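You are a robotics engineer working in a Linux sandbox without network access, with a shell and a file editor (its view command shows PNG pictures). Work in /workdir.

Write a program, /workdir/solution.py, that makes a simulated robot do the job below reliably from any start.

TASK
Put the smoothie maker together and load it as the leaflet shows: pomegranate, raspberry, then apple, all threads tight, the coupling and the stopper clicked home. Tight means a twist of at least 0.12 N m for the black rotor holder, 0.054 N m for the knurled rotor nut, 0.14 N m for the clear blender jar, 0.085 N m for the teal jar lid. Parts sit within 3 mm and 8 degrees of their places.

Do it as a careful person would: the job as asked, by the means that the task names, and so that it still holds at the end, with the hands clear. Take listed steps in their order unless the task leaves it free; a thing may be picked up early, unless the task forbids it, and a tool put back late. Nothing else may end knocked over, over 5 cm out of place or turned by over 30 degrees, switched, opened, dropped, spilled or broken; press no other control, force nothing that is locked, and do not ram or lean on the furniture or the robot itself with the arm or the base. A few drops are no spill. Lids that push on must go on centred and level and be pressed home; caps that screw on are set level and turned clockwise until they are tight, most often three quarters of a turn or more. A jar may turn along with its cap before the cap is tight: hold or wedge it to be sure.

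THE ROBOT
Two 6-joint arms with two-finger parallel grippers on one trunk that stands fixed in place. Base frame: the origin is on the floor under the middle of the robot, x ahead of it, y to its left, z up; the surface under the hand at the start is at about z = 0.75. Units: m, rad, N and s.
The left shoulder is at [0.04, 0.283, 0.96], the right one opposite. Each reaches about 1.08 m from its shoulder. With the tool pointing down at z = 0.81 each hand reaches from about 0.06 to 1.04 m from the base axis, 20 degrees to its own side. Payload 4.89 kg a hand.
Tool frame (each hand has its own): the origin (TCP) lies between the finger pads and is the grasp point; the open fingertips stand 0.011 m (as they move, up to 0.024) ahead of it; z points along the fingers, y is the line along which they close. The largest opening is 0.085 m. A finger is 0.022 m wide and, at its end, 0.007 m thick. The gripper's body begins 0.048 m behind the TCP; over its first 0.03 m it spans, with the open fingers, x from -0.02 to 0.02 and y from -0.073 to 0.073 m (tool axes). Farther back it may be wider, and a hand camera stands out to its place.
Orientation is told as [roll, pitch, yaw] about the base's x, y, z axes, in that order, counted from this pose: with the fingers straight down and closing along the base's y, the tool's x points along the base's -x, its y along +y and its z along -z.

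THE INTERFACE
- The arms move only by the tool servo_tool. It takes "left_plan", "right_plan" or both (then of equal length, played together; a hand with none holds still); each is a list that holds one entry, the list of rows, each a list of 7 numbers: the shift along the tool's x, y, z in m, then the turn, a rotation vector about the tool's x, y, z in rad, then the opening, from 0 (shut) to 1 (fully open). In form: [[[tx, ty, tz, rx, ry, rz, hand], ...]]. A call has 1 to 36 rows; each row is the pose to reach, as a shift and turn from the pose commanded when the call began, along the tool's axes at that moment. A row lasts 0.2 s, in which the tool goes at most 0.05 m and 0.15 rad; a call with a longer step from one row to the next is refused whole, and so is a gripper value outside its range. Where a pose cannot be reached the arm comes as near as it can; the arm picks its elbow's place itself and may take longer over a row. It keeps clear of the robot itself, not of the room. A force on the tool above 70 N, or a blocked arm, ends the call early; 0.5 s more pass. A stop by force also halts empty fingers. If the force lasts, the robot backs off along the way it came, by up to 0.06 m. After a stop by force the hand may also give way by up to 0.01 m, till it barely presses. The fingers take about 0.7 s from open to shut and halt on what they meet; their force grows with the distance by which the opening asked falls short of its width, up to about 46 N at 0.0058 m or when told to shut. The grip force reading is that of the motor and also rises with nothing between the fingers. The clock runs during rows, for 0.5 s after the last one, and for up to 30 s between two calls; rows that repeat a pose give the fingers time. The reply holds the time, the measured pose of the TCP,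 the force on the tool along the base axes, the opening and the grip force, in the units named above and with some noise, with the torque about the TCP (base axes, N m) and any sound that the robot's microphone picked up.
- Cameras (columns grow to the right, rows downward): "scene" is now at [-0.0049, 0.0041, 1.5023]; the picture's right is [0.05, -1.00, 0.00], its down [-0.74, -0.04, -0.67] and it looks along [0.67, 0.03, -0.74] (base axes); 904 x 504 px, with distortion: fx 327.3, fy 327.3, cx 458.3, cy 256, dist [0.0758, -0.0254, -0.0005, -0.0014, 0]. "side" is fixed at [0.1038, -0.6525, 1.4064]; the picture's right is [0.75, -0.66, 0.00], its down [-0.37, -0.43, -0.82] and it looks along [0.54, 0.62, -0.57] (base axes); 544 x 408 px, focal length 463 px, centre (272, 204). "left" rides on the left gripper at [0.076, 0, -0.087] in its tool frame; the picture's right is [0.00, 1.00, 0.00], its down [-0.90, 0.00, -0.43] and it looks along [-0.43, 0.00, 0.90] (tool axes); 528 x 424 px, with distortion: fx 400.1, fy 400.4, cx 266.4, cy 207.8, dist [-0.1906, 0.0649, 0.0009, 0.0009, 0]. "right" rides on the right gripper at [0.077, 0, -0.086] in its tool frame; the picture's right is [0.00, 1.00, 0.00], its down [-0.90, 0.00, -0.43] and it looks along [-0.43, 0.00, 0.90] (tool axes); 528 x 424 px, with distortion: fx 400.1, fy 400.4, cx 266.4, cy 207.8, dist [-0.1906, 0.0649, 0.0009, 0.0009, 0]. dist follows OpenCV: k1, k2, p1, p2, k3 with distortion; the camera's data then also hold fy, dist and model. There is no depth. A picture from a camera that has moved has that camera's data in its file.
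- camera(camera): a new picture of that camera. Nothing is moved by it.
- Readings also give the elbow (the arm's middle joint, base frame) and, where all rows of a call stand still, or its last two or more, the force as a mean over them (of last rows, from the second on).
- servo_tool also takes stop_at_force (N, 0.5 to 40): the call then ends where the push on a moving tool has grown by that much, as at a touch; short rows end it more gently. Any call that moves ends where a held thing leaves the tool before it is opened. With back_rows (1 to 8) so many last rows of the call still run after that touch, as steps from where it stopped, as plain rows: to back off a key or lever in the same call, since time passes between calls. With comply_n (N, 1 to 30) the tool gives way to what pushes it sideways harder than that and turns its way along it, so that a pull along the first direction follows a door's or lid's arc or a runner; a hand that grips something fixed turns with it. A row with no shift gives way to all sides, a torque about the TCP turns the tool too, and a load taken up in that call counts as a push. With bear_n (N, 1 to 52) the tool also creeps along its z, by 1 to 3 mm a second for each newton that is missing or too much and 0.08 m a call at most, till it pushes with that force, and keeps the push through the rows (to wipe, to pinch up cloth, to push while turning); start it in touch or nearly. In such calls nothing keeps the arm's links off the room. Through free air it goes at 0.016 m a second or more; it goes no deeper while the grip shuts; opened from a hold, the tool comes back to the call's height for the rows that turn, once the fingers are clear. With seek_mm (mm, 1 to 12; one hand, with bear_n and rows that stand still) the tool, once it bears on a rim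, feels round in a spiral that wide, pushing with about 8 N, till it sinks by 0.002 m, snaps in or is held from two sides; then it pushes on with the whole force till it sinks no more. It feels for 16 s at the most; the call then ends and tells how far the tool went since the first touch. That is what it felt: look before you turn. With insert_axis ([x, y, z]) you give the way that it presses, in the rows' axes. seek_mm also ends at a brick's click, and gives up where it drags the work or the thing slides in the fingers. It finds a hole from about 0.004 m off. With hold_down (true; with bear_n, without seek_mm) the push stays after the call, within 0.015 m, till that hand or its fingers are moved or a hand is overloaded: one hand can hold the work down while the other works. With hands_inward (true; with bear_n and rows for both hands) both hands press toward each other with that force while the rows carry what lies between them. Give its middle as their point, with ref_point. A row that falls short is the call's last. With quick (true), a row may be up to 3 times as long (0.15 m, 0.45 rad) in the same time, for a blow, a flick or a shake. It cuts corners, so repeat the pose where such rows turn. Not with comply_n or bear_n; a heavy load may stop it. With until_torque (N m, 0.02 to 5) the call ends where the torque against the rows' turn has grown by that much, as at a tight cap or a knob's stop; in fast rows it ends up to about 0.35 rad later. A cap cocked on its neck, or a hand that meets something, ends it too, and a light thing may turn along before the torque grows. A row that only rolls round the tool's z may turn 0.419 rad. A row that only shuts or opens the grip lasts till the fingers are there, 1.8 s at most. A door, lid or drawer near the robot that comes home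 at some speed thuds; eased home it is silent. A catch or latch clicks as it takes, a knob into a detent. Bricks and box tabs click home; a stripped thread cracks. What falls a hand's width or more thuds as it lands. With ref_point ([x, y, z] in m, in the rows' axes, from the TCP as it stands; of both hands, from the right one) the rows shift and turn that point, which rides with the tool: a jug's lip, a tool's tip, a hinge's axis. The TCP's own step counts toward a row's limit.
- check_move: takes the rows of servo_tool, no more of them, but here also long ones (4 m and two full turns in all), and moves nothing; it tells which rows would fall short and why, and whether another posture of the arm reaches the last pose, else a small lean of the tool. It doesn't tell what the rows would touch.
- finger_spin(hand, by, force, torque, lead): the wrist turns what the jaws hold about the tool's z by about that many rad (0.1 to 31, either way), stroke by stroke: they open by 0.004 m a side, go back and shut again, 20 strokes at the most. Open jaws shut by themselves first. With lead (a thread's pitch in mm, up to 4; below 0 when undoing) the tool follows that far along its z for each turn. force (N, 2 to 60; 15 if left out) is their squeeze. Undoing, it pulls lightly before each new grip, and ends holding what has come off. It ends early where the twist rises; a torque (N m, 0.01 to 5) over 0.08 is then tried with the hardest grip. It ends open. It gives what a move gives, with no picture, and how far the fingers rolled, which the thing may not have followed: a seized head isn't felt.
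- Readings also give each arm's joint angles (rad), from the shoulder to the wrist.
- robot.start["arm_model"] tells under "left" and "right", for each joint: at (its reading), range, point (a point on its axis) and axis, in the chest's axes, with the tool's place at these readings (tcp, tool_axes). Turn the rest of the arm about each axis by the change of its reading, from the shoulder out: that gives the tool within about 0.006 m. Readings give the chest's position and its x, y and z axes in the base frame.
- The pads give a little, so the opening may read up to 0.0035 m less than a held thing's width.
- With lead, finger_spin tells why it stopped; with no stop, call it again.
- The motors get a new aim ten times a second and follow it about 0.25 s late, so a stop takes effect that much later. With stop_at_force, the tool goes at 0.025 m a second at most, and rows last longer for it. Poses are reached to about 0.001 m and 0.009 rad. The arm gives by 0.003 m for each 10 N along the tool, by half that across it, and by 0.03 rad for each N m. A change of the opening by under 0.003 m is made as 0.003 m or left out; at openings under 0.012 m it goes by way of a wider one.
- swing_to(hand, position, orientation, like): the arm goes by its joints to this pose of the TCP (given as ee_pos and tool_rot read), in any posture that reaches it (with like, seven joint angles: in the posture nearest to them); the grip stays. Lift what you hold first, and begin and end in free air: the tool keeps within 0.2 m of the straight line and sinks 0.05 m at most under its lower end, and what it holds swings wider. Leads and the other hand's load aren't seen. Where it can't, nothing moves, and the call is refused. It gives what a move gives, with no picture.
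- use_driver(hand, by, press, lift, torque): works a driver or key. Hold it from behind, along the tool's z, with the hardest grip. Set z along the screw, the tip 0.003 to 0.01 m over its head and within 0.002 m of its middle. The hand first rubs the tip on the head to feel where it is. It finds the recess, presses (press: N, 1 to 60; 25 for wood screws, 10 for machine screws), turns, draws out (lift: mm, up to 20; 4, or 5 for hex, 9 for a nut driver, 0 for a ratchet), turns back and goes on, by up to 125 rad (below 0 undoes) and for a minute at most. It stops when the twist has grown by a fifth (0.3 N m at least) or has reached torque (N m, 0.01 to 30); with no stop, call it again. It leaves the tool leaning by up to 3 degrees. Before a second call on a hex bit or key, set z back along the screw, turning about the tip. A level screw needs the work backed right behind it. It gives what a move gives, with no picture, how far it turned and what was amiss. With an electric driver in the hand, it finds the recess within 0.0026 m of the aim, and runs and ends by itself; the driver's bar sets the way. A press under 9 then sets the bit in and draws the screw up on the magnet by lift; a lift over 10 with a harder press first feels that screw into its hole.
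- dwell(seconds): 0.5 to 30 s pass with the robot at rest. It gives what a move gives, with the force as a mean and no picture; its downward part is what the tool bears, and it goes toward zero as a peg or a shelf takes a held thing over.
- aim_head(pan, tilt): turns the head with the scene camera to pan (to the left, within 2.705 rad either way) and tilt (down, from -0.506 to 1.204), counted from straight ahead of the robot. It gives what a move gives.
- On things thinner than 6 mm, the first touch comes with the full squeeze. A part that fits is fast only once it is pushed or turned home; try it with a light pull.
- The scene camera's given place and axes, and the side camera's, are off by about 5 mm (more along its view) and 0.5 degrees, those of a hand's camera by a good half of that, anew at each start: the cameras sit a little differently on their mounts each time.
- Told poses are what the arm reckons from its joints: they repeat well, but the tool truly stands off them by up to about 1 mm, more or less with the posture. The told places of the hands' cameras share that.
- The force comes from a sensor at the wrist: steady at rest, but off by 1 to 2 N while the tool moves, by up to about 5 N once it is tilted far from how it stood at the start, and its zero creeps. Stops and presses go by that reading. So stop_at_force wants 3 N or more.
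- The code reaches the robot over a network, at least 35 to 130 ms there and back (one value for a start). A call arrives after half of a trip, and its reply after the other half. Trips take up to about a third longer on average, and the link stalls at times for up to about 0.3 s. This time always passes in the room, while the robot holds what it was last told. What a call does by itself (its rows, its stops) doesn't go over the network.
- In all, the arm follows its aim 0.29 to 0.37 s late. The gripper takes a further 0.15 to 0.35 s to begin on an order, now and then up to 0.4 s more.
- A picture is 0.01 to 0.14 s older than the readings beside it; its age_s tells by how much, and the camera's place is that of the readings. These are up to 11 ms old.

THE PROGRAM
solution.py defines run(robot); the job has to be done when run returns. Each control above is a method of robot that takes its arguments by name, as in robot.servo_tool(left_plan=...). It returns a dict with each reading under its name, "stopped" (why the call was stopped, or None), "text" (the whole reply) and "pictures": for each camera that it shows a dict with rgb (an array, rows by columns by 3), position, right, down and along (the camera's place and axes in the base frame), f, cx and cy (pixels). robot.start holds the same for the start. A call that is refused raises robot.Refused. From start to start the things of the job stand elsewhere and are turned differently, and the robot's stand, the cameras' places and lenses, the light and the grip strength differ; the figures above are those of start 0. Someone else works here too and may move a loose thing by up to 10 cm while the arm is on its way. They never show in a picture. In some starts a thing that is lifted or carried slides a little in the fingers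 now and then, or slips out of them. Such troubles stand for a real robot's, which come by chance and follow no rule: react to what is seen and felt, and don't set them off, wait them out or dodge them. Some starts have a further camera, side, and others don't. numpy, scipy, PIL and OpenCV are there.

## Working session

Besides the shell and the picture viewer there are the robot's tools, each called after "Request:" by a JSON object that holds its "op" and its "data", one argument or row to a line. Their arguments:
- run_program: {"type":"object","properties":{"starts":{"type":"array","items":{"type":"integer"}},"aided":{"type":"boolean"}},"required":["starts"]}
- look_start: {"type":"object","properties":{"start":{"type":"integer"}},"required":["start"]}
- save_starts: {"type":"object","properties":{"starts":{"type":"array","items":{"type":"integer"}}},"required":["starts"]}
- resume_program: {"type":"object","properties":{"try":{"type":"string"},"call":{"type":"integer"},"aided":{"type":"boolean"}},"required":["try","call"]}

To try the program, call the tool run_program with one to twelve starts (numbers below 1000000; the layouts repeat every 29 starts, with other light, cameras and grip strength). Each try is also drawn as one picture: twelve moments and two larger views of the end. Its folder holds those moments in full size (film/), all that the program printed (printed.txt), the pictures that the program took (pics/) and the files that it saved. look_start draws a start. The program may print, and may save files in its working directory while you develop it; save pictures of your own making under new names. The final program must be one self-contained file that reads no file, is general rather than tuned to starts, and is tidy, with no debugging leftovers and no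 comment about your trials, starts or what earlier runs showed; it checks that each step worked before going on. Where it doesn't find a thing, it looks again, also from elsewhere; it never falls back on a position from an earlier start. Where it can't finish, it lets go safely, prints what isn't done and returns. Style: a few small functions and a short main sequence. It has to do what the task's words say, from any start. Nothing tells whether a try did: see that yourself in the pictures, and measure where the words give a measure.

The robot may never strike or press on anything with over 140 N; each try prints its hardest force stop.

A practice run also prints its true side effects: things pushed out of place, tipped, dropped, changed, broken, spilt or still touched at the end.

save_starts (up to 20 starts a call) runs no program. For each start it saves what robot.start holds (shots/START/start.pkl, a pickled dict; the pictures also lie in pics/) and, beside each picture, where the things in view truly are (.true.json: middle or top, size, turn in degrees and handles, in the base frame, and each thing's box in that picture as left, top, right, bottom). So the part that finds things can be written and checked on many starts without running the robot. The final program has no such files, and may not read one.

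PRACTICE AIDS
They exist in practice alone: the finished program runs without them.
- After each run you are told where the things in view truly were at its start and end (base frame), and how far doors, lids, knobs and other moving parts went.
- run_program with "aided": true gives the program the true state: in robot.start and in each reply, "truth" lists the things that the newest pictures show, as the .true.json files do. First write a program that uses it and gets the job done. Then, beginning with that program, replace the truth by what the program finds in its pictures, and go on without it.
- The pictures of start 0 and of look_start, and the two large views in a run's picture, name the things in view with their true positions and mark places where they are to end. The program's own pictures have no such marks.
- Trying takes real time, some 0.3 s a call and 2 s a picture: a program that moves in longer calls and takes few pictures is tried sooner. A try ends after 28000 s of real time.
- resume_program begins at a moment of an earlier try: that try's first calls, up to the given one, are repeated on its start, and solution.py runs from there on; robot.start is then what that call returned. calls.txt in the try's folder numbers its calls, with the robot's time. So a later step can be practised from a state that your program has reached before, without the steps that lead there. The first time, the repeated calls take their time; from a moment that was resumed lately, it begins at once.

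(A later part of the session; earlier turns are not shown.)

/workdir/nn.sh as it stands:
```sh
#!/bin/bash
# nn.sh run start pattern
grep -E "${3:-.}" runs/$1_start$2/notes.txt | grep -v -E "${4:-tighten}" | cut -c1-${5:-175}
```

```bash
cd /workdir; grep -E '^(379|38[0-3]|48[5-8]) ' runs/060_start7/log.txt | cut -c1-170; ./nn.sh 060 7 'hover coupling' xxx 120; echo; grep -E '^(24[5-9]|25[0-5]) ' runs/060_start3/log.txt | cut -c1-120; echo; ./nn.sh 060 16 'hover|put|TROUBLE' xxx 110 | head -24
```

```text
379 servo_  t707.2 n7 g34 R [0.6366,-0.0157,0.8947] [-0.002,0.78,2.613] F[-0.1,1.2,-1.7] T[-0.2,-0.14,-0.08] w0.0348 
380 servo_  t708.9 n5 g34 R [0.6356,-0.0152,0.8117] [0.0,0.78,2.622] F[-0.1,0.7,-0.9] T[-0.12,-0.08,-0.02] w0.0348 
381 camera camera=right 
382 servo_  t709.8 n1 g34 R [0.6357,-0.0152,0.8117] [-0.002,0.78,2.613] F[0.0,0.3,-1.6] T[-0.11,-0.12,0.0] w0.0348 
383 servo_ stop_at_force=6 t713.9 n17 g34 R [0.6632,-0.0299,0.7812] [-0.004,0.771,2.613] F[0.2,0.7,-1.3] T[-0.13,-0.1,-0.04] w0.0348 ["stopped in row 17 (right hand): the
485 servo_  t886.4 n1 g0 R [0.7075,0.1069,0.8723] [0.031,-0.034,3.121] F[0.5,0.3,-0.2] T[-0.04,0.08,0.01] w0.0 
486 servo_ stop_at_force=4 t888.3 n8 g0 R [0.7067,0.1075,0.8592] [0.031,-0.034,3.121] F[0.7,1.9,0.0] T[-0.26,0.11,0.0] w0.0 ["stopped in row 7 (right hand): the force on 
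487 servo_ bear_n=47 t891.4 n12 g0 R [0.7063,0.1072,0.8538] [0.024,-0.023,3.123] F[-7.9,-3.4,46.9] T[-0.18,0.25,0.0] w0.0 ['heard: snap']
488 servo_  t892.5 n2 g0 R [0.706,0.1061,0.8622] [0.031,-0.034,3.12] F[1.4,0.3,-0.7] T[-0.04,0.2,-0.03] w0.0 
[187 t392 p44] hover coupling right m 4 tilt 0.000 score 0.76 [-0.3,0.3,0.0] e[-0.1,-0.8,0.0]
[313 t597 p77] hover coupling right m 4 tilt 0.000 score 0.78 [-0.3,-0.0,0.0] e[-0.3,-1.1,0.2]
[334 t628 p81] hover coupling right m 4 tilt 0.700 score 0.82 [-0.6,0.6,0.0] e[-1.2,-0.5,0.2]
[359 t669 p86] hover coupling right m 4 tilt 0.580 score 0.67 [-0.3,0.6,0.0] e[-0.6,-0.3,0.0]
[381 t709 p90] hover coupling right m 3 tilt 0.700 score 0.78 [-0.6,0.0,0.0] e[-0.6,-0.7,0.2]
[432 t807 p108] hover coupling right m 3 tilt 0.700 score 0.81 [-0.9,0.3,0.0] e[-0.7,-0.9,0.2]
[453 t842 p112] hover coupling right m 4 tilt 0.000 score 0.78 [0.0,0.3,0.0] e[-0.1,-1.3,0.0]

245 servo_  t536.7 n29 g0 R [0.4841,0.2534,0.8419] [-0.009,0.953,-2.742] F[-0.8,2.7,-0.2] T[-0.25,-0.07,-0.33] w0.0158 
246 servo_  t538.0 n3 g0 R [0.4839,0.2524,0.7939] [0.007,0.953,-2.73] F[-0.8,2.8,0.4] T[-0.27,0.01,-0.36] w0.0158 
247 camera camera=right 
248 servo_ stop_at_force=4 t540.8 n11 g0 R [0.4842,0.2535,0.773] [0.004,0.953,-2.733] F[-0.8,2.8,2.0] T[-0.24,-0.01,-0.3
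249 servo_  t542.2 n1 g27 R [0.4841,0.2534,0.773] [0.004,0.953,-2.733] F[-1.1,2.2,0.3] T[-0.23,-0.05,-0.29] w0.0266 
250 servo_  t543.6 n3 g27 R [0.4464,0.2372,0.8012] [0.004,0.953,-2.733] F[-0.3,2.6,-0.6] T[-0.21,-0.07,-0.27] w0.0266 
251 servo_  t544.6 n1 g28 L [0.3195,0.6197,1.1193] [-0.002,0.0,-0.001] F[0.4,-0.2,0.2] T[0.01,0.05,0.02] w0.0284 
252 servo_  t545.6 n1 g28 L [0.3195,0.6198,1.1202] [-0.002,0.0,-0.001] F[0.8,-0.1,-0.2] T[-0.01,0.09,0.0] w0.0284 
253 servo_  t546.5 n1 g28 L [0.3195,0.6198,1.12] [-0.002,0.0,-0.001] F[0.9,-0.4,-0.4] T[0.03,0.12,0.01] w0.0284 
254 servo_  t547.9 n3 g27 R [0.4099,0.2213,0.8311] [0.004,0.953,-2.733] F[-0.4,2.5,-0.5] T[-0.22,-0.06,-0.3] w0.0266 
255 servo_  t550.3 n8 g27 R [0.404,0.2101,1.0827] [0.004,0.953,-2.733] F[-0.8,2.7,-0.5] T[-0.24,-0.1,-0.34] w0.0266 

[75 t186 p24] hover ring left m 4 tilt 0.500 score 0.49 [-0.6,-0.9,0.0] e[0.2,-1.4,0.5]
[85 t203 p26] put ring [0.1,-0.8,-4.1]
[97 t228 p28] hover pomegranate right m 4 tilt 0.000 score 0.66 [-0.6,-1.8,0.0] e[0.4,-0.8,0.0]
[107 t244 p30] put pomegranate [-0.3,-0.1,0.3]
[121 t272 p32] hover raspberry left m 4 tilt 0.000 score 0.82 [-0.9,0.9,0.0] e[-0.6,0.6,0.0]
[131 t288 p34] put raspberry [0.6,-0.1,0.2]
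[144 t314 p36] hover apple right m 4 tilt 0.000 score 0.67 [0.6,-0.3,0.0] e[1.2,0.4,0.0]
[154 t329 p38] put apple [0.2,0.1,2.9]
[168 t356 p40] hover lid left m 4 tilt 0.180 score 0.82 [-0.6,0.0,0.0] e[-0.1,-0.6,0.5]
[178 t372 p42] put lid [0.3,-0.4,0.6]
[189 t392 p44] hover jar left m 4 tilt 0.580 score 0.13 [-4.8,5.4,0.0] e[-5.0,6.2,0.4]
[198 t408 p46] hover jar left m 4 tilt 0.580 score 0.15 [-6.9,8.7,0.0] e[-6.8,9.2,0.4]
[208 t428 p48] put jar [0.1,-0.3,-0.9]
[219 t445 p50] hover jar left m 4 tilt 0.180 score 0.58 [-0.6,0.0,0.0] e[-0.3,-0.8,0.0]
[229 t460 p52] put jar [-0.0,-0.5,0.2]
[240 t474 p54] hover jar left m 4 tilt 0.180 score 0.59 [-0.6,0.3,0.0] e[-0.8,-0.8,-0.0]
[250 t488 p56] put jar [0.6,0.7,0.7]
[261 t503 p58] hover jar left m 4 tilt 0.180 score 0.61 [-0.9,0.0,0.0] e[-0.3,-1.1,-0.0]
[271 t517 p60] put jar [0.2,0.2,0.2]
[282 t532 p62] hover jar left m 4 tilt 0.180 score 0.53 [-0.3,0.3,0.0] e[-0.8,-0.0,-0.0]
[292 t546 p64] put jar [0.3,0.3,-0.1]
[303 t561 p66] hover jar left m 4 tilt 0.180 score 0.63 [-0.3,0.3,0.0] e[0.1,-0.4,0.0]
[313 t575 p68] put jar [0.1,-0.3,0.5]
[324 t589 p70] hover jar left m 4 tilt 0.180 score 0.63 [-0.3,0.0,0.0] e[-0.6,-0.1,-0.0]
```

```bash
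cd /workdir && cat body.py | head -40; ls runs/060_start7/film | head -20; sed -n '60,176p' runs/059_start7/log.txt | grep -v camera | awk '{$2="";print}' | sed -E 's/stop_at_force=/s/; s/ F\[.*//' | cut -c1-90 | awk '($1>=150)'
```

```text
def run(robot):
    arms=[Arm(robot,s) for s in ('left','right')]
    for a in arms:
        p,R=a.pose(); a.line(np.array([p[0],p[1],1.12])); a.line(np.array([0.32,0.62*a.sign,1.12]),upright(0))
    for a in arms:
        for x,y in [(0.46,0.31),(0.46,0.1),(0.62,0.1),(0.78,0.1),(0.92,0.1),(0.92,0.31),(0.78,0.31),(0.62,0.31)]:
            eye=np.array([x,y*a.sign,1.2]); roll=a.posture(*a.pose())[0][3]
            opts=[o for o in gazes(eye,np.array([x+0.06*(x>0.9),y*a.sign,TABLE])) if a.reaches(*o)]
            o=min(opts,key=lambda o:abs(o[1][0,1])+0.1*abs(a.posture(*o)[0][3]-roll))
            s=a.line(*o); robot.camera(camera=a.side)
            if s: print(x,y,s)
        a.line(np.array([0.32,0.62*a.sign,1.12]),upright(0))
00_0s.png
01_28s.png
02_68s.png
03_126s.png
04_167s.png
05_236s.png
06_297s.png
07_415s.png
08_520s.png
09_642s.png
10_886s.png
11_978s.png
150  s4 t314.4 n11 g0 R [0.6965,-0.2207,0.7816] [0.003,-0.335,0.26]
151  t315.7 n1 g57 R [0.6956,-0.2211,0.7817] [0.003,-0.335,0.26]
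152  t317.0 n3 g57 R [0.6804,-0.2249,0.8287] [0.003,-0.335,0.26]
153  t320.1 n8 g57 R [0.6799,-0.2243,1.1202] [0.003,-0.333,0.26]
154  t324.6 n19 g57 R [0.3207,-0.6203,1.1199] [0.0,-0.005,0.007]
155  t325.5 n1 g57 R [0.3208,-0.6203,1.1198] [-0.002,-0.003,-0.002]
156  t332.2 n30 g40 L [0.6725,0.3757,1.1206] [-0.173,0.154,1.988]
157  t334.6 n9 g40 L [0.7794,0.3038,1.1201] [0.002,0.312,2.601]
158  t337.5 n11 g40 L [0.7792,0.3044,0.9135] [-0.003,0.306,2.599]
159  t339.2 n1 g85 L [0.7792,0.3045,0.9134] [-0.003,0.306,2.599]
161  t342.8 n1 g73 L [0.7792,0.3045,0.9134] [-0.003,0.306,2.599]
162  t344.4 n5 g73 L [0.7609,0.3059,0.9134] [0.005,0.613,2.709]
163  t346.1 n5 g73 L [0.7611,0.3072,0.8269] [-0.007,0.623,2.709]
165  t347.1 n1 g73 L [0.7603,0.306,0.8264] [0.007,0.621,2.711]
166  s6 t351.1 n17 g73 L [0.7876,0.2946,0.786] [0.007,0.621,2.711]
167  t353.2 n1 g0 L [0.7875,0.2945,0.7862] [0.007,0.621,2.711]
169  t354.6 n3 g0 L [0.7876,0.2942,0.8055] [0.007,0.621,2.711]
170  t355.9 n3 g0 L [0.787,0.2939,0.9106] [0.008,0.621,2.711]
171  t361.9 n27 g0 L [0.8143,0.2412,0.9101] [0.004,-0.951,-0.176]
172  t363.2 n3 g0 L [0.8133,0.241,0.8656] [0.002,-0.953,-0.175]
174  s4 t365.8 n11 g0 L [0.8139,0.2411,0.8448] [0.0,-0.951,-0.173]
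175  t367.0 n1 g70 L [0.8139,0.2411,0.8448] [0.002,-0.951,-0.173]
176  t368.3 n3 g70 L [0.773,0.2483,0.8739] [0.002,-0.953,-0.173]
```

```bash
cd /workdir && wc -l dev/*.py && cat build.py && cat dev/kin.py dev/bench.py dev/hand.py
```

```text
   65 dev/bench.py
   23 dev/colstat.py
   17 dev/data.py
  114 dev/hand.py
  385 dev/job.py
  120 dev/kin.py
   14 dev/ld.py
  107 dev/plan.py
  165 dev/scene.py
  285 dev/see.py
   13 dev/t1.py
    9 dev/t10.py
   16 dev/t11.py
   10 dev/t12.py
   24 dev/t13.py
   15 dev/t14.py
   16 dev/t15.py
   19 dev/t2.py
   16 dev/t3.py
   27 dev/t4.py
   17 dev/t5.py
   24 dev/t6.py
   22 dev/t7.py
   14 dev/t8.py
   32 dev/t9.py
   56 dev/tail.py
   33 dev/x1.py
    5 dev/x2.py
   22 dev/x3.py
   12 dev/x4.py
 1697 total
import sys,re
final=len(sys.argv)>1 and sys.argv[1]=='final'
out=open('dev/kin.py').read().rstrip()
for n in ('see','bench','hand','plan','scene','job'):
    out+='\n\n\n'+open(f'dev/{n}.py').read().split('#---\n')[1].rstrip()
out+='\n'
if final: out=''.join(l for l in out.splitlines(True) if not l.rstrip().endswith('#dev'))
else:
    out+=open('dev/tail.py').read()
    for a in sys.argv[1:]:
        if a.endswith('.pkl'):
            import zlib,base64
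            out+='STATE=%r\n'%base64.b64encode(zlib.compress(open(a,'rb').read(),9)).decode()
        else: out+=open(a).read()
open('solution.py','w').write(out); compile(out,'solution.py','exec'); print(len(out.splitlines()),'lines')
import collections
import contextlib
import copy
import functools
import itertools

import cv2
import numpy as np
from scipy import ndimage, optimize
from scipy.spatial.transform import Rotation

UP = np.array([0.0, 0.0, 1.0])
TABLE = 0.75
DOWN = np.diag([-1.0, 1.0, -1.0])
EYE = np.array([0.076, 0.0, -0.087])
GAZE = np.array([-0.30, 0.0, 0.954])


def unit(v):
    return v / max(np.linalg.norm(v), 1e-9)


def apart(a, b):
    return np.linalg.norm((a - b)[..., :2], axis=-1)


def turn(rotvec):
    return Rotation.from_rotvec(rotvec).as_matrix()


def swing(a, b):
    """The shortest rotation that takes direction a to direction b."""
    normal = np.cross(a, b)
    return turn(normal * np.arctan2(np.linalg.norm(normal), a @ b) / max(np.linalg.norm(normal), 1e-9))


def upright(yaw):
    return turn(UP * yaw) @ DOWN


class Arm:
    def __init__(self, robot, side):
        self.robot, self.side, self.reading = robot, side, robot.start
        self.sign = 1 if side == "left" else -1
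        self.shoulder = np.array([0.06, 0.42 * self.sign, 0.96])
        self.opening, self.clicked = 0.085, False

    def read(self, name):
        return np.array(self.reading[f"{self.side}_{name}"])

    def pose(self):
        return self.read("ee_pos"), Rotation.from_euler("xyz", self.read("tool_rot")).as_matrix() @ DOWN

    def posture(self, p, R):
        """Shoulder pan, wrist pitch, wrist yaw and wrist roll; and the corners of the arm from the flange to the forearm."""
        wrist = p - 0.242 * R[:, 2]
        x, y, _ = wrist - self.shoulder
        pan = np.arctan2(y, x) + np.arcsin(0.134 * self.sign / max(np.hypot(x, y), 0.14))
        ahead, across = np.array([[np.cos(pan), np.sin(pan), 0], [-np.sin(pan), np.cos(pan), 0]])
        pitch = np.arctan2(R[:, 2] @ ahead, -R[2, 2])
        link = np.cos(pitch) * ahead + np.sin(pitch) * UP
        angles = np.array([pan, pitch, np.arcsin(R[:, 2] @ across), np.arctan2(-R[:, 1] @ link, -R[:, 0] @ link)])
        return angles, np.array([p - 0.17 * R[:, 2], wrist, wrist - 0.1 * link, wrist - 0.1 * link + 0.134 * self.sign * across])

    def roll(self, p, R):
        return self.posture(p, R)[0][3]

    def reaches(self, p, R):
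        angles, corners = self.posture(p, R)
        x, y, z = corners[3] - self.shoulder
        return (np.linalg.norm([x, y, max(z, 0)]) > 0.33 and np.linalg.norm([x, y, z]) < 0.808
                and all(np.abs(angles[1:]) < [1.2, 1.0, 2.95]) and corners[1] @ [0.6, self.sign, 0] > 0)

    def links(self, p, R):
        corners = self.posture(p, R)[1]
        return np.vstack([np.linspace(corners[:3], corners[1:], 3).reshape(-1, 3), np.linspace(corners[3], self.shoulder, 9)[1:4]])

    @staticmethod
    def attitude(angles):
        pan, pitch, yaw, roll = angles
        return Rotation.from_euler("ZYX", [pan, -pitch, yaw]).as_matrix() @ upright(roll)

    def between(self, start, goal, step=0.04):
        """Poses along a straight line, with the wrist turning the way that its joints allow."""
        a, b = self.posture(*start)[0], self.posture(*goal)[0]
        n = int(max(np.linalg.norm(goal[0] - start[0]) / step, np.abs(b - a).sum() / 0.13)) + 1
        return [(start[0] + (goal[0] - start[0]) * k, self.attitude(a + (b - a) * k)) for k in np.arange(1, n + 1) / n]

    def rows(self, rows, **options):
        plan = [[float(x) for x in (*row, self.opening / 0.085)] for row in rows]
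        self.reading = self.robot.servo_tool(**{f"{self.side}_plan": [plan]}, **options)
        self.clicked |= "snap" in self.reading["text"].partition("heard:")[2]
        return self.reading["stopped"]

    def rest_torque(self):
        self.rows([np.zeros(6)] * 3)
        return self.read("wrist_torque")[2]

    def follow(self, poses, **options):
        for i in range(0, len(poses), 30):
            p0, R0 = self.pose()
            rows = [(*R0.T @ (p - p0), *Rotation.from_matrix(R0.T @ R).as_rotvec()) for p, R in poses[i:i + 30]]
            if self.rows(rows, **options):
                return self.reading["stopped"]

    def line(self, p, R=None, step=0.04, **options):
        start = self.pose()
        return self.follow(self.between(start, (p, start[1] if R is None else R), step), **options)

    def grip(self, opening):
        if self.opening != min(opening, 0.085):
            self.opening = min(float(opening), 0.085)
            self.rows([np.zeros(6)])


def gazes(eye, target):
    """Tool poses that put the hand's camera at eye with the target clear of the fingers."""
    for yaw in np.arange(0, 6.28, 0.26):
        R = swing(-UP, unit(target - eye)) @ upright(yaw) @ swing(GAZE, UP)
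        yield eye - R @ EYE, R
from see import *
#---
CELL = 0.002
SPOTS = lattice(np.array([0.7, 0.0, TABLE]), (0.6, 0.8), CELL)


def cells(points):
    """Column and row in the map for each point."""
    return (points[..., 1::-1] - SPOTS[0, 0, 1::-1]) / CELL


def beneath(image, points):
    column, row = np.moveaxis(np.int32(cells(points).round()), -1, 0)
    return image[..., row.clip(0, SPOTS.shape[0] - 1), column.clip(0, SPOTS.shape[1] - 1)]


def stamp(heights, things):
    heights = heights.copy()
    for solid in sorted((solid for thing in things for solid in thing.solids()), key=lambda solid: solid[:, 2].max()):
        np.maximum(heights, fill(np.zeros_like(heights), cells(solid), solid[:, 2].max() - TABLE), out=heights)
    return heights


def chart(views, things):
    """Where the table's top is, and how high everything stands on it that is no part of the job."""
    bare, odd, white = np.zeros((3, *SPOTS.shape[:2]), bool)
    for view in views:
        pixels = view.project(SPOTS)
        known = np.zeros(view.tones.shape[:2], np.float32)
        for solid in (solid for thing in things for solid in thing.solids()):
            fill(known, view.project(solid), 1)
        seen = view.shows(pixels, 2)
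        unknown = seen & (sample(grow(known, 5), pixels) < 0.5)
        bare |= seen & (sample(view.likeness("wood"), pixels) > 0.5)
        white |= unknown & (sample(view.likeness("white"), pixels) > 0.5)
        odd |= unknown
    wood = grow(np.uint8(bare), 5, cv2.MORPH_OPEN)
    top = grow(fill(np.zeros(bare.shape, np.float32), np.argwhere(wood)[:, ::-1], 1), 6, cv2.MORPH_ERODE) > 0
    clutter = grow(grow(np.uint8(top & odd & ~bare), 2, cv2.MORPH_CLOSE), 4, cv2.MORPH_OPEN) > 0
    # Wide white things are the leaflets, which lean back from their front edges.
    sheets = grow(grow(np.uint8(clutter & white), 8, cv2.MORPH_CLOSE), 14, cv2.MORPH_OPEN)
    slope = np.zeros(bare.shape, np.float32)
    for row in range(1, len(slope)):
        slope[row] = (slope[row - 1] + 2 * CELL) * ((sheets[row] > 0) | (slope[row - 1] > 0) & (wood[row] == 0))
    return top, np.maximum(np.float32(0.085) * (clutter & (grow(slope, 4) == 0)), cv2.dilate(slope.clip(0, 0.28), np.ones((9, 15))))


class Room:
    """Tells how well the arm, and what it holds, keep off everything on the table."""

    MARGINS = (0.002, 0.004, 0.008, 0.014)

    def __init__(self, heights):
        self.near = np.array([grow(heights + margin * (heights > 0.017), round(margin / CELL)) for margin in self.MARGINS])
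        self.wide = cv2.dilate(heights, np.ones((51, 51)))

    def margin(self, arm, poses, shape):
        """How many of the margins the shape, given in the tool's axes, keeps in all poses; -1 where the arm can't go."""
        if not all(arm.reaches(*pose) for pose in poses):
            return -1
        links = np.vstack([arm.links(*pose) for pose in poses])
        if (links[:, 2] < TABLE + 0.065 + beneath(self.wide, links)).any():
            return -1
        points = np.vstack([shape @ R.T + p for p, R in poses])
        return int((points[:, 2] > TABLE + beneath(self.near, points)).all(1).sum())
from bench import *
#---
class Trouble(Exception):
    """A step did not go as it should."""


def fingertips(opening):
    """How far the fingertips stand ahead of the TCP."""
    return np.interp(opening, [0.02, 0.03, 0.046, 0.059, 0.07, 0.085], [0.0241, 0.0236, 0.0217, 0.019, 0.0162, 0.0109])


@functools.lru_cache
def gripper(*openings):
    """Points on the outside of the gripper and its camera, in the tool's axes."""
    points = [*itertools.product(np.linspace(-0.055, 0.11, 12), (-0.02, 0.02), (-0.088, -0.125)),
              *itertools.product(np.linspace(0.06, 0.11, 4), (-0.02, 0.02), [-0.07]),
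              *itertools.product((-0.02, 0.02), np.linspace(-0.04, 0.04, 6), [-0.048]), *drum(0.042, -0.078, -0.14)]
    for opening, back in itertools.product(openings, np.arange(0, 0.076, 0.0075)):
        wide = np.interp(back, [0.035, 0.06], [0.011, 0.02])
        out = opening / 2 + np.interp(back, [0, 0.012, 0.032, 0.05, 0.075], [0.007, 0.012, 0.016, 0.035, 0.066 - 0.38 * opening])
        points += itertools.product(np.linspace(-wide, wide, 4), (-out, -opening / 2, opening / 2, out), [fingertips(opening) - back])
    return np.array(points)


class Hand(Arm):
    """An arm that knows its camera and its load, and finds its way through the room."""

    def __init__(self, robot, side):
        super().__init__(robot, side)
        self.eye, self.load, self.offset, self.axes, self.sight = Eye(), None, np.zeros(3), np.eye(3), None
        self.rest = np.array([0.32, 0.62 * self.sign, 1.12]), upright(0)

    def shape(self):
        if self.load is None:
            return gripper(self.opening)
        return np.vstack([gripper(float(self.read("gripper_width"))), self.load.corners() @ self.axes.T + self.offset])

    def holding(self, middle, axes):
        """The tool's pose that gives the load this place."""
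        R = axes @ self.axes.T
        return middle - R @ self.offset, R

    def snap(self):
        return View(self.robot.camera(camera=self.side)["pictures"][self.side], self.eye)

    def take_up(self, part, p):
        """Notes how the part lies in the fingers, which have shut on it at p, and how it looks there."""
        p, R = np.append(p[:2], self.pose()[0][2]), self.pose()[1]
        self.load, self.offset, self.axes = part, R.T @ (part.middle - p), R.T @ part.axes
        view, points = self.snap(), part.corners() @ self.axes.T + self.offset
        clear = np.abs(np.abs(points[:, 1]) - self.read("gripper_width") / 2 - 0.004) > 0.007
        self.sight, self.clicked = (view, view.project(points[clear] @ R.T + p)), False

    def slid(self):
        view, pixels = self.sight
        drift = view.drift(self.snap(), pixels)
        held(self, "held %.1f" % drift)  #dev
        return drift > 5

    def plumb(self, p, roll):
        """The upright attitude over p with this roll of the wrist."""
        return self.attitude([self.posture(p, DOWN)[0][0], 0, 0, roll])

    def go(self, p, R=None, **options):
        stopped = self.line(p, R, **options)
        if stopped and self.load is None and "left the tool" in stopped:
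            stopped = self.line(p, R, **options)
        if stopped or np.linalg.norm(self.pose()[0] - p) > 0.02:
            raise Trouble(f"the {self.side} hand was stopped: {stopped or 'it fell short'}")

    def steady(self, p, R):
        """Goes to p and makes up for what the joints' friction leaves over."""
        for _ in range(6):
            self.go(p, R, step=0.01)
            if np.linalg.norm(self.pose()[0] - p) < 0.0003:
                return

    def raised(self, p, R, height):
        """The pose at another height, drawn toward the shoulder as far as the reach asks."""
        poses = [(np.append((p + (self.shoulder - p) * k)[:2], height), R) for k in np.arange(0, 0.3, 0.01)]
        return next((pose for pose in poses if self.reaches(*pose)), poses[0])

    def travel(self, room, p, R):
        """Goes up, over and down, as low as leaves room all the way."""
        start, shape = self.pose(), self.shape()
        wanted = np.clip(min(room.margin(self, [pose], shape) for pose in (start, (p, R))), 0, 3)
        hang = -min((shape @ attitude[2]).min() for attitude in (start[1], R))
        for height in np.arange(max(start[0][2], p[2], TABLE + 0.065 + hang), 1.26, 0.025):
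            corners = [self.raised(*start, height), self.raised(p, R, height), (p, R)]
            poses = [pose for leg in zip([start] + corners, corners) for pose in self.between(*leg, 0.015)]
            if room.margin(self, poses[1:], shape) >= wanted:
                for corner in corners[int(height < start[0][2] + 0.002):]:
                    self.go(*corner, step=0.02 if corner[0][2] < self.pose()[0][2] - 0.005 else 0.04)
                return
        raise Trouble(f"the {self.side} hand finds no way")

    def look(self, room, target, distance, roll):
        """A picture of the target from as nearly above as the arm can manage, with about this roll of the wrist."""
        shape = gripper(self.opening, 0.085)
        for inward in np.arange(0, 2.0, 0.15):
            eye = target + distance * unit(UP + inward * unit((self.shoulder - target) * [1, 1, 0]))
            poses = [pose for pose in gazes(eye, target) if room.margin(self, [pose], shape) > 3]
            if poses:
                self.travel(room, *min(poses, key=lambda pose: abs(self.roll(*pose) - roll)))
                self.grip(0.085)
                return self.snap()
        raise Trouble(f"the {self.side} hand finds no place to look from")

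    def touch(self, p, force=4):
        """Goes slowly to p and tells whether something was felt on the way."""
        stopped = self.line(p, step=0.003, stop_at_force=force)
        if stopped and "as much as was asked" not in stopped:
            raise Trouble(f"the {self.side} hand was stopped: {stopped}")
        return bool(stopped)
```

```bash
cd /workdir && cat dev/plan.py dev/scene.py
```

```text
from hand import *
#---
# For each part, in the leaflet's order: its width in the grip and the height of the fingertips over its foot; the height of
# its foot over the table when it is caught on a rim, when it has been set on in line, and when it is home; its twist.
Fit = collections.namedtuple("Fit", "width tips rim rest home twist", defaults=[None] * 4)
FITS = {
    "base": Fit(0.075, 0.065),
    "coupling": Fit(0.0204, 0.005, 0.074, 0.0707, 0.066),
    "holder": Fit(0.0588, 0.014, 0.073, 0.069, 0.066, 0.18),
    "ring": Fit(0.006, 0.0015, 0.104, 0.103, 0.0905),
    "rotor": Fit(0.0264, 0.001, 0.1217, 0.104, 0.104),
    "nut": Fit(0.0209, 0.003, 0.1213, 0.1187, 0.115, 0.085),
    "jar": Fit(0.0588, 0.097, 0.104, 0.1015, 0.0955, 0.19),
    "pomegranate": Fit(0.046, 0.014, 0.2175, 0.2035, 0.127),
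    "raspberry": Fit(0.046, 0.014, 0.2175, 0.2035, 0.153),
    "apple": Fit(0.046, 0.014, 0.2175, 0.2035, 0.179),
    "lid": Fit(0.059, 0.0095, 0.2172, 0.2153, 0.2095, 0.125),
    "stopper": Fit(0.025, 0.009, 0.2303, 0.2253, 0.224),
}
ORDER = list(FITS)[1:]
SLACK, HOVER, REACH = 0.014, 0.05, 0.85
TILTS = [0.0] + [sign * tilt for tilt in (0.18, 0.34, 0.48, 0.62, 0.78) for sign in (1, -1)]
Plan = collections.namedtuple("Plan", "hand p R width margin put", defaults=[None] * 2)


def racked(part):
    return part.name == "ring" and part.foot() > TABLE + 0.012


def grasps(part, tilts):
    """Tool poses that have the standing part between the pads, with the width that it has there."""
    width, tips = FITS[part.name][:2]
    aside = (part.radius - width / 2) * (part.name == "ring")
    yaws = part.heading() + (np.arange(0.5, 4) * np.pi / 2 if part.name == "rotor" else np.arange(24) * np.pi / 12)
    for tilt, yaw in itertools.product(tilts, yaws):
        R = upright(yaw) @ turn([0, tilt, 0])
        corner = 0.011 * abs(np.sin(tilt))
        height = max(part.foot() + tips - corner, min(part.foot(), TABLE + 0.007) + 0.001 + corner)
        tip = np.append(part.middle[:2] + R[:2, 2] * 0.008, height) + R[:, 1] * aside
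        yield tip - R[:, 2] * fingertips(width), R, width


def lying_grasps(part, tilts):
    """The same for a part that lies on its side: the hand may lean along it and roll round it."""
    width, axis = FITS[part.name].width, part.axes[:, 2]
    for tilt, roll, yaw in itertools.product(tilts, (0, 0.2, -0.2, 0.36, -0.36, 0.5, -0.5), (0, np.pi)):
        R = turn(axis * roll) @ upright(part.heading() + yaw) @ turn([0, tilt, 0])
        below = 0.011 * abs(R[2, 0]) + (width / 2 + SLACK) * abs(R[2, 1]) + 0.0015
        depth = min(0.011, 0.4 * part.height, (part.radius - below) / -R[2, 2])
        tip = part.middle - axis * (R[:, 2] @ axis) * max(part.height / 2 - 0.025, 0) / 0.7 + R[:, 2] * depth
        if depth > 0.001:
            yield tip - R[:, 2] * fingertips(width), R, width


def rack_grasps(ring, _):
    """The same for the ring on its stand, whose boss leaves room inside the ring only for a corner of a fingertip."""
    for k, side, pitch in itertools.product(range(24), (1, -1), (0.4, -0.4)):
        out = side * upright(k * np.pi / 12)[:, 1]
        R = turn(np.cross(UP, out) * 0.35) @ turn(out * pitch) @ upright(k * np.pi / 12)
        corner = ring.middle + out * (ring.radius - 0.0033) - UP * 0.0015
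        yield corner - R[:, 2] * fingertips(0) + R[:, 0] * np.copysign(0.01, R[2, 0]), R, 0.004


def way_in(p, R, lift=0.0):
    return [(p + UP * lift, R), (p + UP * 0.02, R), (p - R[:, 2] * HOVER / 2, R), (p - R[:, 2] * HOVER, R)]


def options(part, hands, room, tilts):
    """The ways to take the part that keep off everything else, the roomiest and most upright first."""
    found = []
    kind = rack_grasps if racked(part) else lying_grasps if part.lies() else grasps
    for (p, R, width), hand in itertools.product(kind(part, tilts), hands):
        margin = room.margin(hand, way_in(p, R), gripper(width, width + SLACK)) if hand.reaches(p, R) else 0
        if margin > 0:
            cost = 2.5 * np.hypot(*R[:2, 2]) - min(margin, 3.3) + 0.05 * abs(hand.roll(p, R) - 1.5) + apart(p, hand.shoulder)
            found.append((cost, Plan(hand, p, R, width, margin)))
    return [plan for _, plan in sorted(found, key=lambda option: option[0])]


def setting(part, plan):
    """The turn that puts the part on its foot, or else on its side, as far as the grasp allows; and its middle's height then."""
    axis = part.axes[:, 2]
    for aim in (UP, unit((axis if part.lies() else -plan.R[:, 2]) * [1, 1, 0]), axis):
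        Q = swing(axis, aim)
        height = part.radius if abs(aim[2]) < 0.7 else part.height / 2
        needed = 0.001 - ((gripper(plan.width, plan.width + SLACK) @ plan.R.T + plan.p - part.middle) @ Q[2]).min()
        if aim @ Q @ axis > 0.9 and Q[2] @ plan.R[:, 2] < -0.55 and needed < height + 0.008:
            break
    return Q, max(height, needed)


def rights(part, plan):
    """Whether the grasp allows the part to be put on its foot, or on its side if it is upside down."""
    return setting(part, plan)[0][2] @ part.axes[:, 2] > min(part.axes[2, 2] + 0.5, 0.7)


def placings(part, plan, room, spots):
    """Poses in which the hand can put the part down, and the part as it then is; on its side, its top points at the arm."""
    hand, (tip, height) = plan.hand, setting(part, plan)
    shape = np.vstack([gripper(plan.width, plan.width + SLACK), (part.corners() @ part.axes.T + part.middle - plan.p) @ plan.R])
    turns = [turn(UP * k * np.pi / 12) @ tip for k in range(24)]
    wrist = hand.posture(plan.p, plan.R)[0] * [0, 1, 0, 1]
    for middle in spots + UP * height:
        poses = [(middle + Q @ (plan.p - part.middle), Q @ plan.R, part.moved(middle, Q @ part.axes)) for Q in turns]
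        poses.sort(key=lambda pose: (max(0.8 - pose[2].axes[:, 2] @ unit(hand.shoulder - middle), 0) * pose[2].lies(),
                                     np.abs(hand.posture(*pose[:2])[0] - wrist) @ [0, 1, 2, 0.3]))
        yield from itertools.islice((pose for pose in poses if room.margin(hand, way_in(*pose[:2], 0.008), shape) > 3), 1)
from plan import *
#---
PLAINEST = ("base", "coupling", "lid", "raspberry", "pomegranate", "apple", "ring", "holder", "stopper", "jar", "nut", "rotor")


class Scene:
    """What is known of the table: the parts, which of them are still to be fitted, and everything else on it."""

    def __init__(self, hands):
        self.hands, self.parts, self.todo = hands, kit(), list(ORDER)
        self.base, self.plate = self.parts["base"], self.parts["plate"]
        self.top, self.clutter, self.shifted, self.sightings, self.tuned = None, None, set(), [], False

    def loose(self):
        return [self.parts[name] for name in self.todo]

    def stack(self):
        return [self.base] + [self.parts[name] for name in ORDER if name not in self.todo]

    def mark(self):
        """The topmost part of the machine by which its axis can be seen."""
        return [part for part in self.stack() if part.name in ("base", "coupling", *RIMS)][-1]

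    def seat(self, part):
        return np.append(self.base.middle[:2], TABLE + FITS[part.name].home + part.height / 2)

    def clearance(self, part):
        """The height over the table at which the part's foot is well clear of the machine."""
        return max(FITS[part.name].rim, *(other.middle[2] + other.height / 2 - TABLE for other in self.stack())) + 0.018

    def heights(self, *without):
        without += tuple(hand.load for hand in self.hands)
        return stamp(self.clutter, [part for part in self.parts.values() if part not in without and part.middle is not None])

    def room(self, *without):
        return Room(self.heights(*without))

    def fitters(self):
        """The hand nearest to the machine, and the other one if it too can stand upright over all of it."""
        near, far = sorted(self.hands, key=lambda hand: apart(hand.shoulder, self.base.middle))
        return [near, far] if apart(far.shoulder, self.base.middle) < REACH else [near]

    def too_far(self):
        """Whether the base stands beyond the reach of both hands, and is still bare enough to be moved."""
        return apart(self.fitters()[0].shoulder, self.base.middle) > REACH + 0.003 and len(self.stack()) < 3

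    def over_edge(self, part):
        """How far the part's middle lies outside the plate's edge."""
        return (np.abs((part.middle - self.plate.middle) @ self.plate.axes) - self.plate.corners().max(0))[:2].max()

    def settle(self):
        """Puts the fitted parts on the base's axis, and the loose ones on what lies under them."""
        for part in self.stack()[1:]:
            part.middle = self.seat(part)
        for part in self.loose():
            if part.middle is not None and (self.over_edge(part) < 0 or part.foot() < TABLE + 0.012):
                part.middle = part.middle + UP * (TABLE + self.plate.height * (self.over_edge(part) < 0) - part.foot())

    def acquaint(self, views):
        """Learns from the first pictures of the table how the cameras see it."""
        for hand in self.hands:
            hand.eye.balance([view for view in views if view.eye is hand.eye])
        for name in ("coupling", "lid", "raspberry", "pomegranate", "holder", "stopper"):
            self.sightings.append((self.parts[name].moved(*search(self.parts[name], views, False)[1:]), views))
        calibrate([hand.eye for hand in self.hands], self.sightings)

    def learn(self, views):
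        """Finds everything in a set of pictures of the whole table: first where it was last seen, then anywhere."""
        if self.base.score:
            self.place(self.mark(), *search(self.mark(), views, False, around=self.mark().middle)[1:])
            self.base.axes = fit(self.base, views, self.base.middle, self.base.rests(False)[0], 0.002)[2]
        taken, sought = [self.base] * bool(self.base.score), []
        for part in (self.parts[name] for name in PLAINEST if name in self.todo or not self.base.score):
            found = (0,) if part.middle is None or part.fallen else refine(part, views, part.middle, part.axes)
            note("again", part.name, "%.2f %.2f" % (part.score, found[0])) if part.score else None  #dev
            (taken if found[0] > 0.65 * part.score else sought).append(part)
        for part in sought:
            may_lie = part.name == "jar" or bool(part.score and part.leans)
            score, part.middle, part.axes = best(search(part, views, lying, taken) for lying in {False, may_lie})
            note("sought", part.name, "%.2f" % score, part.lies(), part.middle, err(part, part.middle), tilt(part)) if part.score else None  #dev
            if score < max(0.4 * part.score, 0.15):
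                part.middle = None
                raise Trouble(f"the {part.name} is not to be seen")
            part.score = part.score or score
            taken.append(part)
        self.plate.score, self.plate.middle, self.plate.axes = search(self.plate, views, False)
        ring, rotor, board = (self.parts[name] for name in ("ring", "rotor", "board"))
        if board.middle is None:
            along = (rotor.middle - ring.middle) * [1, 1, 0]
            board.middle, board.axes = np.append((ring.middle + along / 2)[:2], TABLE + 0.0035), swing(np.eye(3)[0], unit(along))
            ring.middle[2], rotor.middle[2] = (TABLE + part.floors[0] + part.height / 2 for part in (ring, rotor))
        self.settle()
        self.top, self.clutter = chart(views, self.parts.values())

    def place(self, part, middle, axes):
        part.middle, part.axes = middle, axes
        if part in self.stack():
            self.base.middle = np.append(middle[:2], self.base.middle[2])
        self.settle()

    def locate(self, part, view):
        """Finds the part again in a picture of the place where it was."""
        found = refine(part, [view], part.middle, part.axes)
        others = [other for other in [self.base, *self.loose()] if other.middle is not None and apart(other.middle, part.middle) > 0.005]
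        farther = search(part, [view], part.lies(), others, part.middle)
        score, middle, axes = farther if farther[0] > found[0] + 0.1 else found
        note("locate", part.name, "was %.2f" % part.score, "near %.2f" % found[0], "far %.2f" % farther[0], err(part, middle), "moved", mm(middle - part.middle))  #dev
        if score < 0.45 * part.score:
            raise Trouble(f"the {part.name} is not where it was")
        if part.name in FACES and axes[:, 2] @ part.axes[:, 2] < 0:
            axes = axes @ OVER
        if part in self.stack() and part.name in RIMS:
            middle = trace(view, middle, [(radius, z - part.height / 2) for radius, z in RIMS[part.name]])[1]
        self.place(part, middle, axes)

    def examine(self, part, view):
        """Tells from a close picture how a fallen part has come to rest. Which end of a lying one is its top stays open."""
        found = [refine(part, [view], *fit(part, [view], np.append(part.middle[:2], heights[0]), attitudes, 0.03)[1:])
                 for attitudes, heights in map(part.rests, (False, True))]
        self.place(part, *best(found)[1:])
        if part.stands() and upside_down(part, view):
            part.axes = part.axes @ OVER
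        note("EXAMINED", part.name, "%.2f %.2f" % (found[0][0], found[1][0]), "seen %.0f" % np.degrees(np.arccos(part.axes[2, 2].clip(-1, 1))), "true", tilt(part), err(part, part.middle))  #dev
        part.fallen = part.lies()

    def fitting(self, part):
        """A way to take the part from straight above when its turn has come, or None if it has to be moved first."""
        if not part.stands() or racked(part) or abs(self.over_edge(part)) < part.radius + 0.002:
            return None
        earlier = self.loose()[:self.todo.index(part.name)]
        heights = stamp(self.heights(part, *earlier), [other.moved(self.seat(other), np.eye(3)) for other in earlier])
        return next((plan for plan in options(part, self.fitters(), Room(heights), [0.0]) if plan.margin > 1), None)

    def base_grip(self, base):
        return next(iter(options(base, self.fitters(), self.room(*self.stack()), [0.0])), None)

    def spots(self, part):
        """Free places for the part, the best first."""
        space = ndimage.distance_transform_edt(self.top & (self.heights(part) == 0)) * CELL
        spots = lattice(np.array([0.6, 0.0, TABLE]), (0.22, 0.4), 0.02).reshape(-1, 3)
        spots = spots[np.any([(apart(spots, hand.shoulder) < 0.82) & (spots @ [0.5, hand.sign, 0] > 0) for hand in self.fitters()], 0)]
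        spots = spots[(beneath(space, spots) > part.radius + 0.015) & (apart(spots, self.base.middle) > 0.15)]
        return spots[np.argsort(0.03 * apart(spots, part.middle) - beneath(space, spots).clip(0, part.radius + 0.045))]

    def errand(self, part):
        """A way to take the part to a free place from which it can go on, or None."""
        room, spots = self.room(part), self.spots(part)[:90:3]
        plans = options(part, self.hands, room, TILTS)
        for plan in sorted(plans, key=lambda plan: (plan.margin < 2, not rights(part, plan)))[:12]:
            for p, R, after in placings(part, plan, room, spots):
                if after.stands() or any(rights(after, then) and then.margin > 2 for then in options(after, self.hands, room, TILTS)):
                    return plan._replace(put=(p, R))

    def next_errand(self, parts):
        """The part to move so that these can be fitted: one of them, or else one that stands in their way."""
        stuck = sorted((part for part in parts if not self.fitting(part)), key=lambda part: part.name == "jar")
        near = [part for part in self.loose() if part not in stuck and part.name not in self.shifted
                and any(apart(part.middle, other.middle) < 0.13 for other in stuck)]
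        for least, candidates in ((2, stuck + near), (1, stuck)):
            for part in candidates:
                plan = self.errand(part)
                if plan and plan.margin >= least:
                    return part
        if stuck:
            raise Trouble(f"no way to take the {stuck[0].name}")
```

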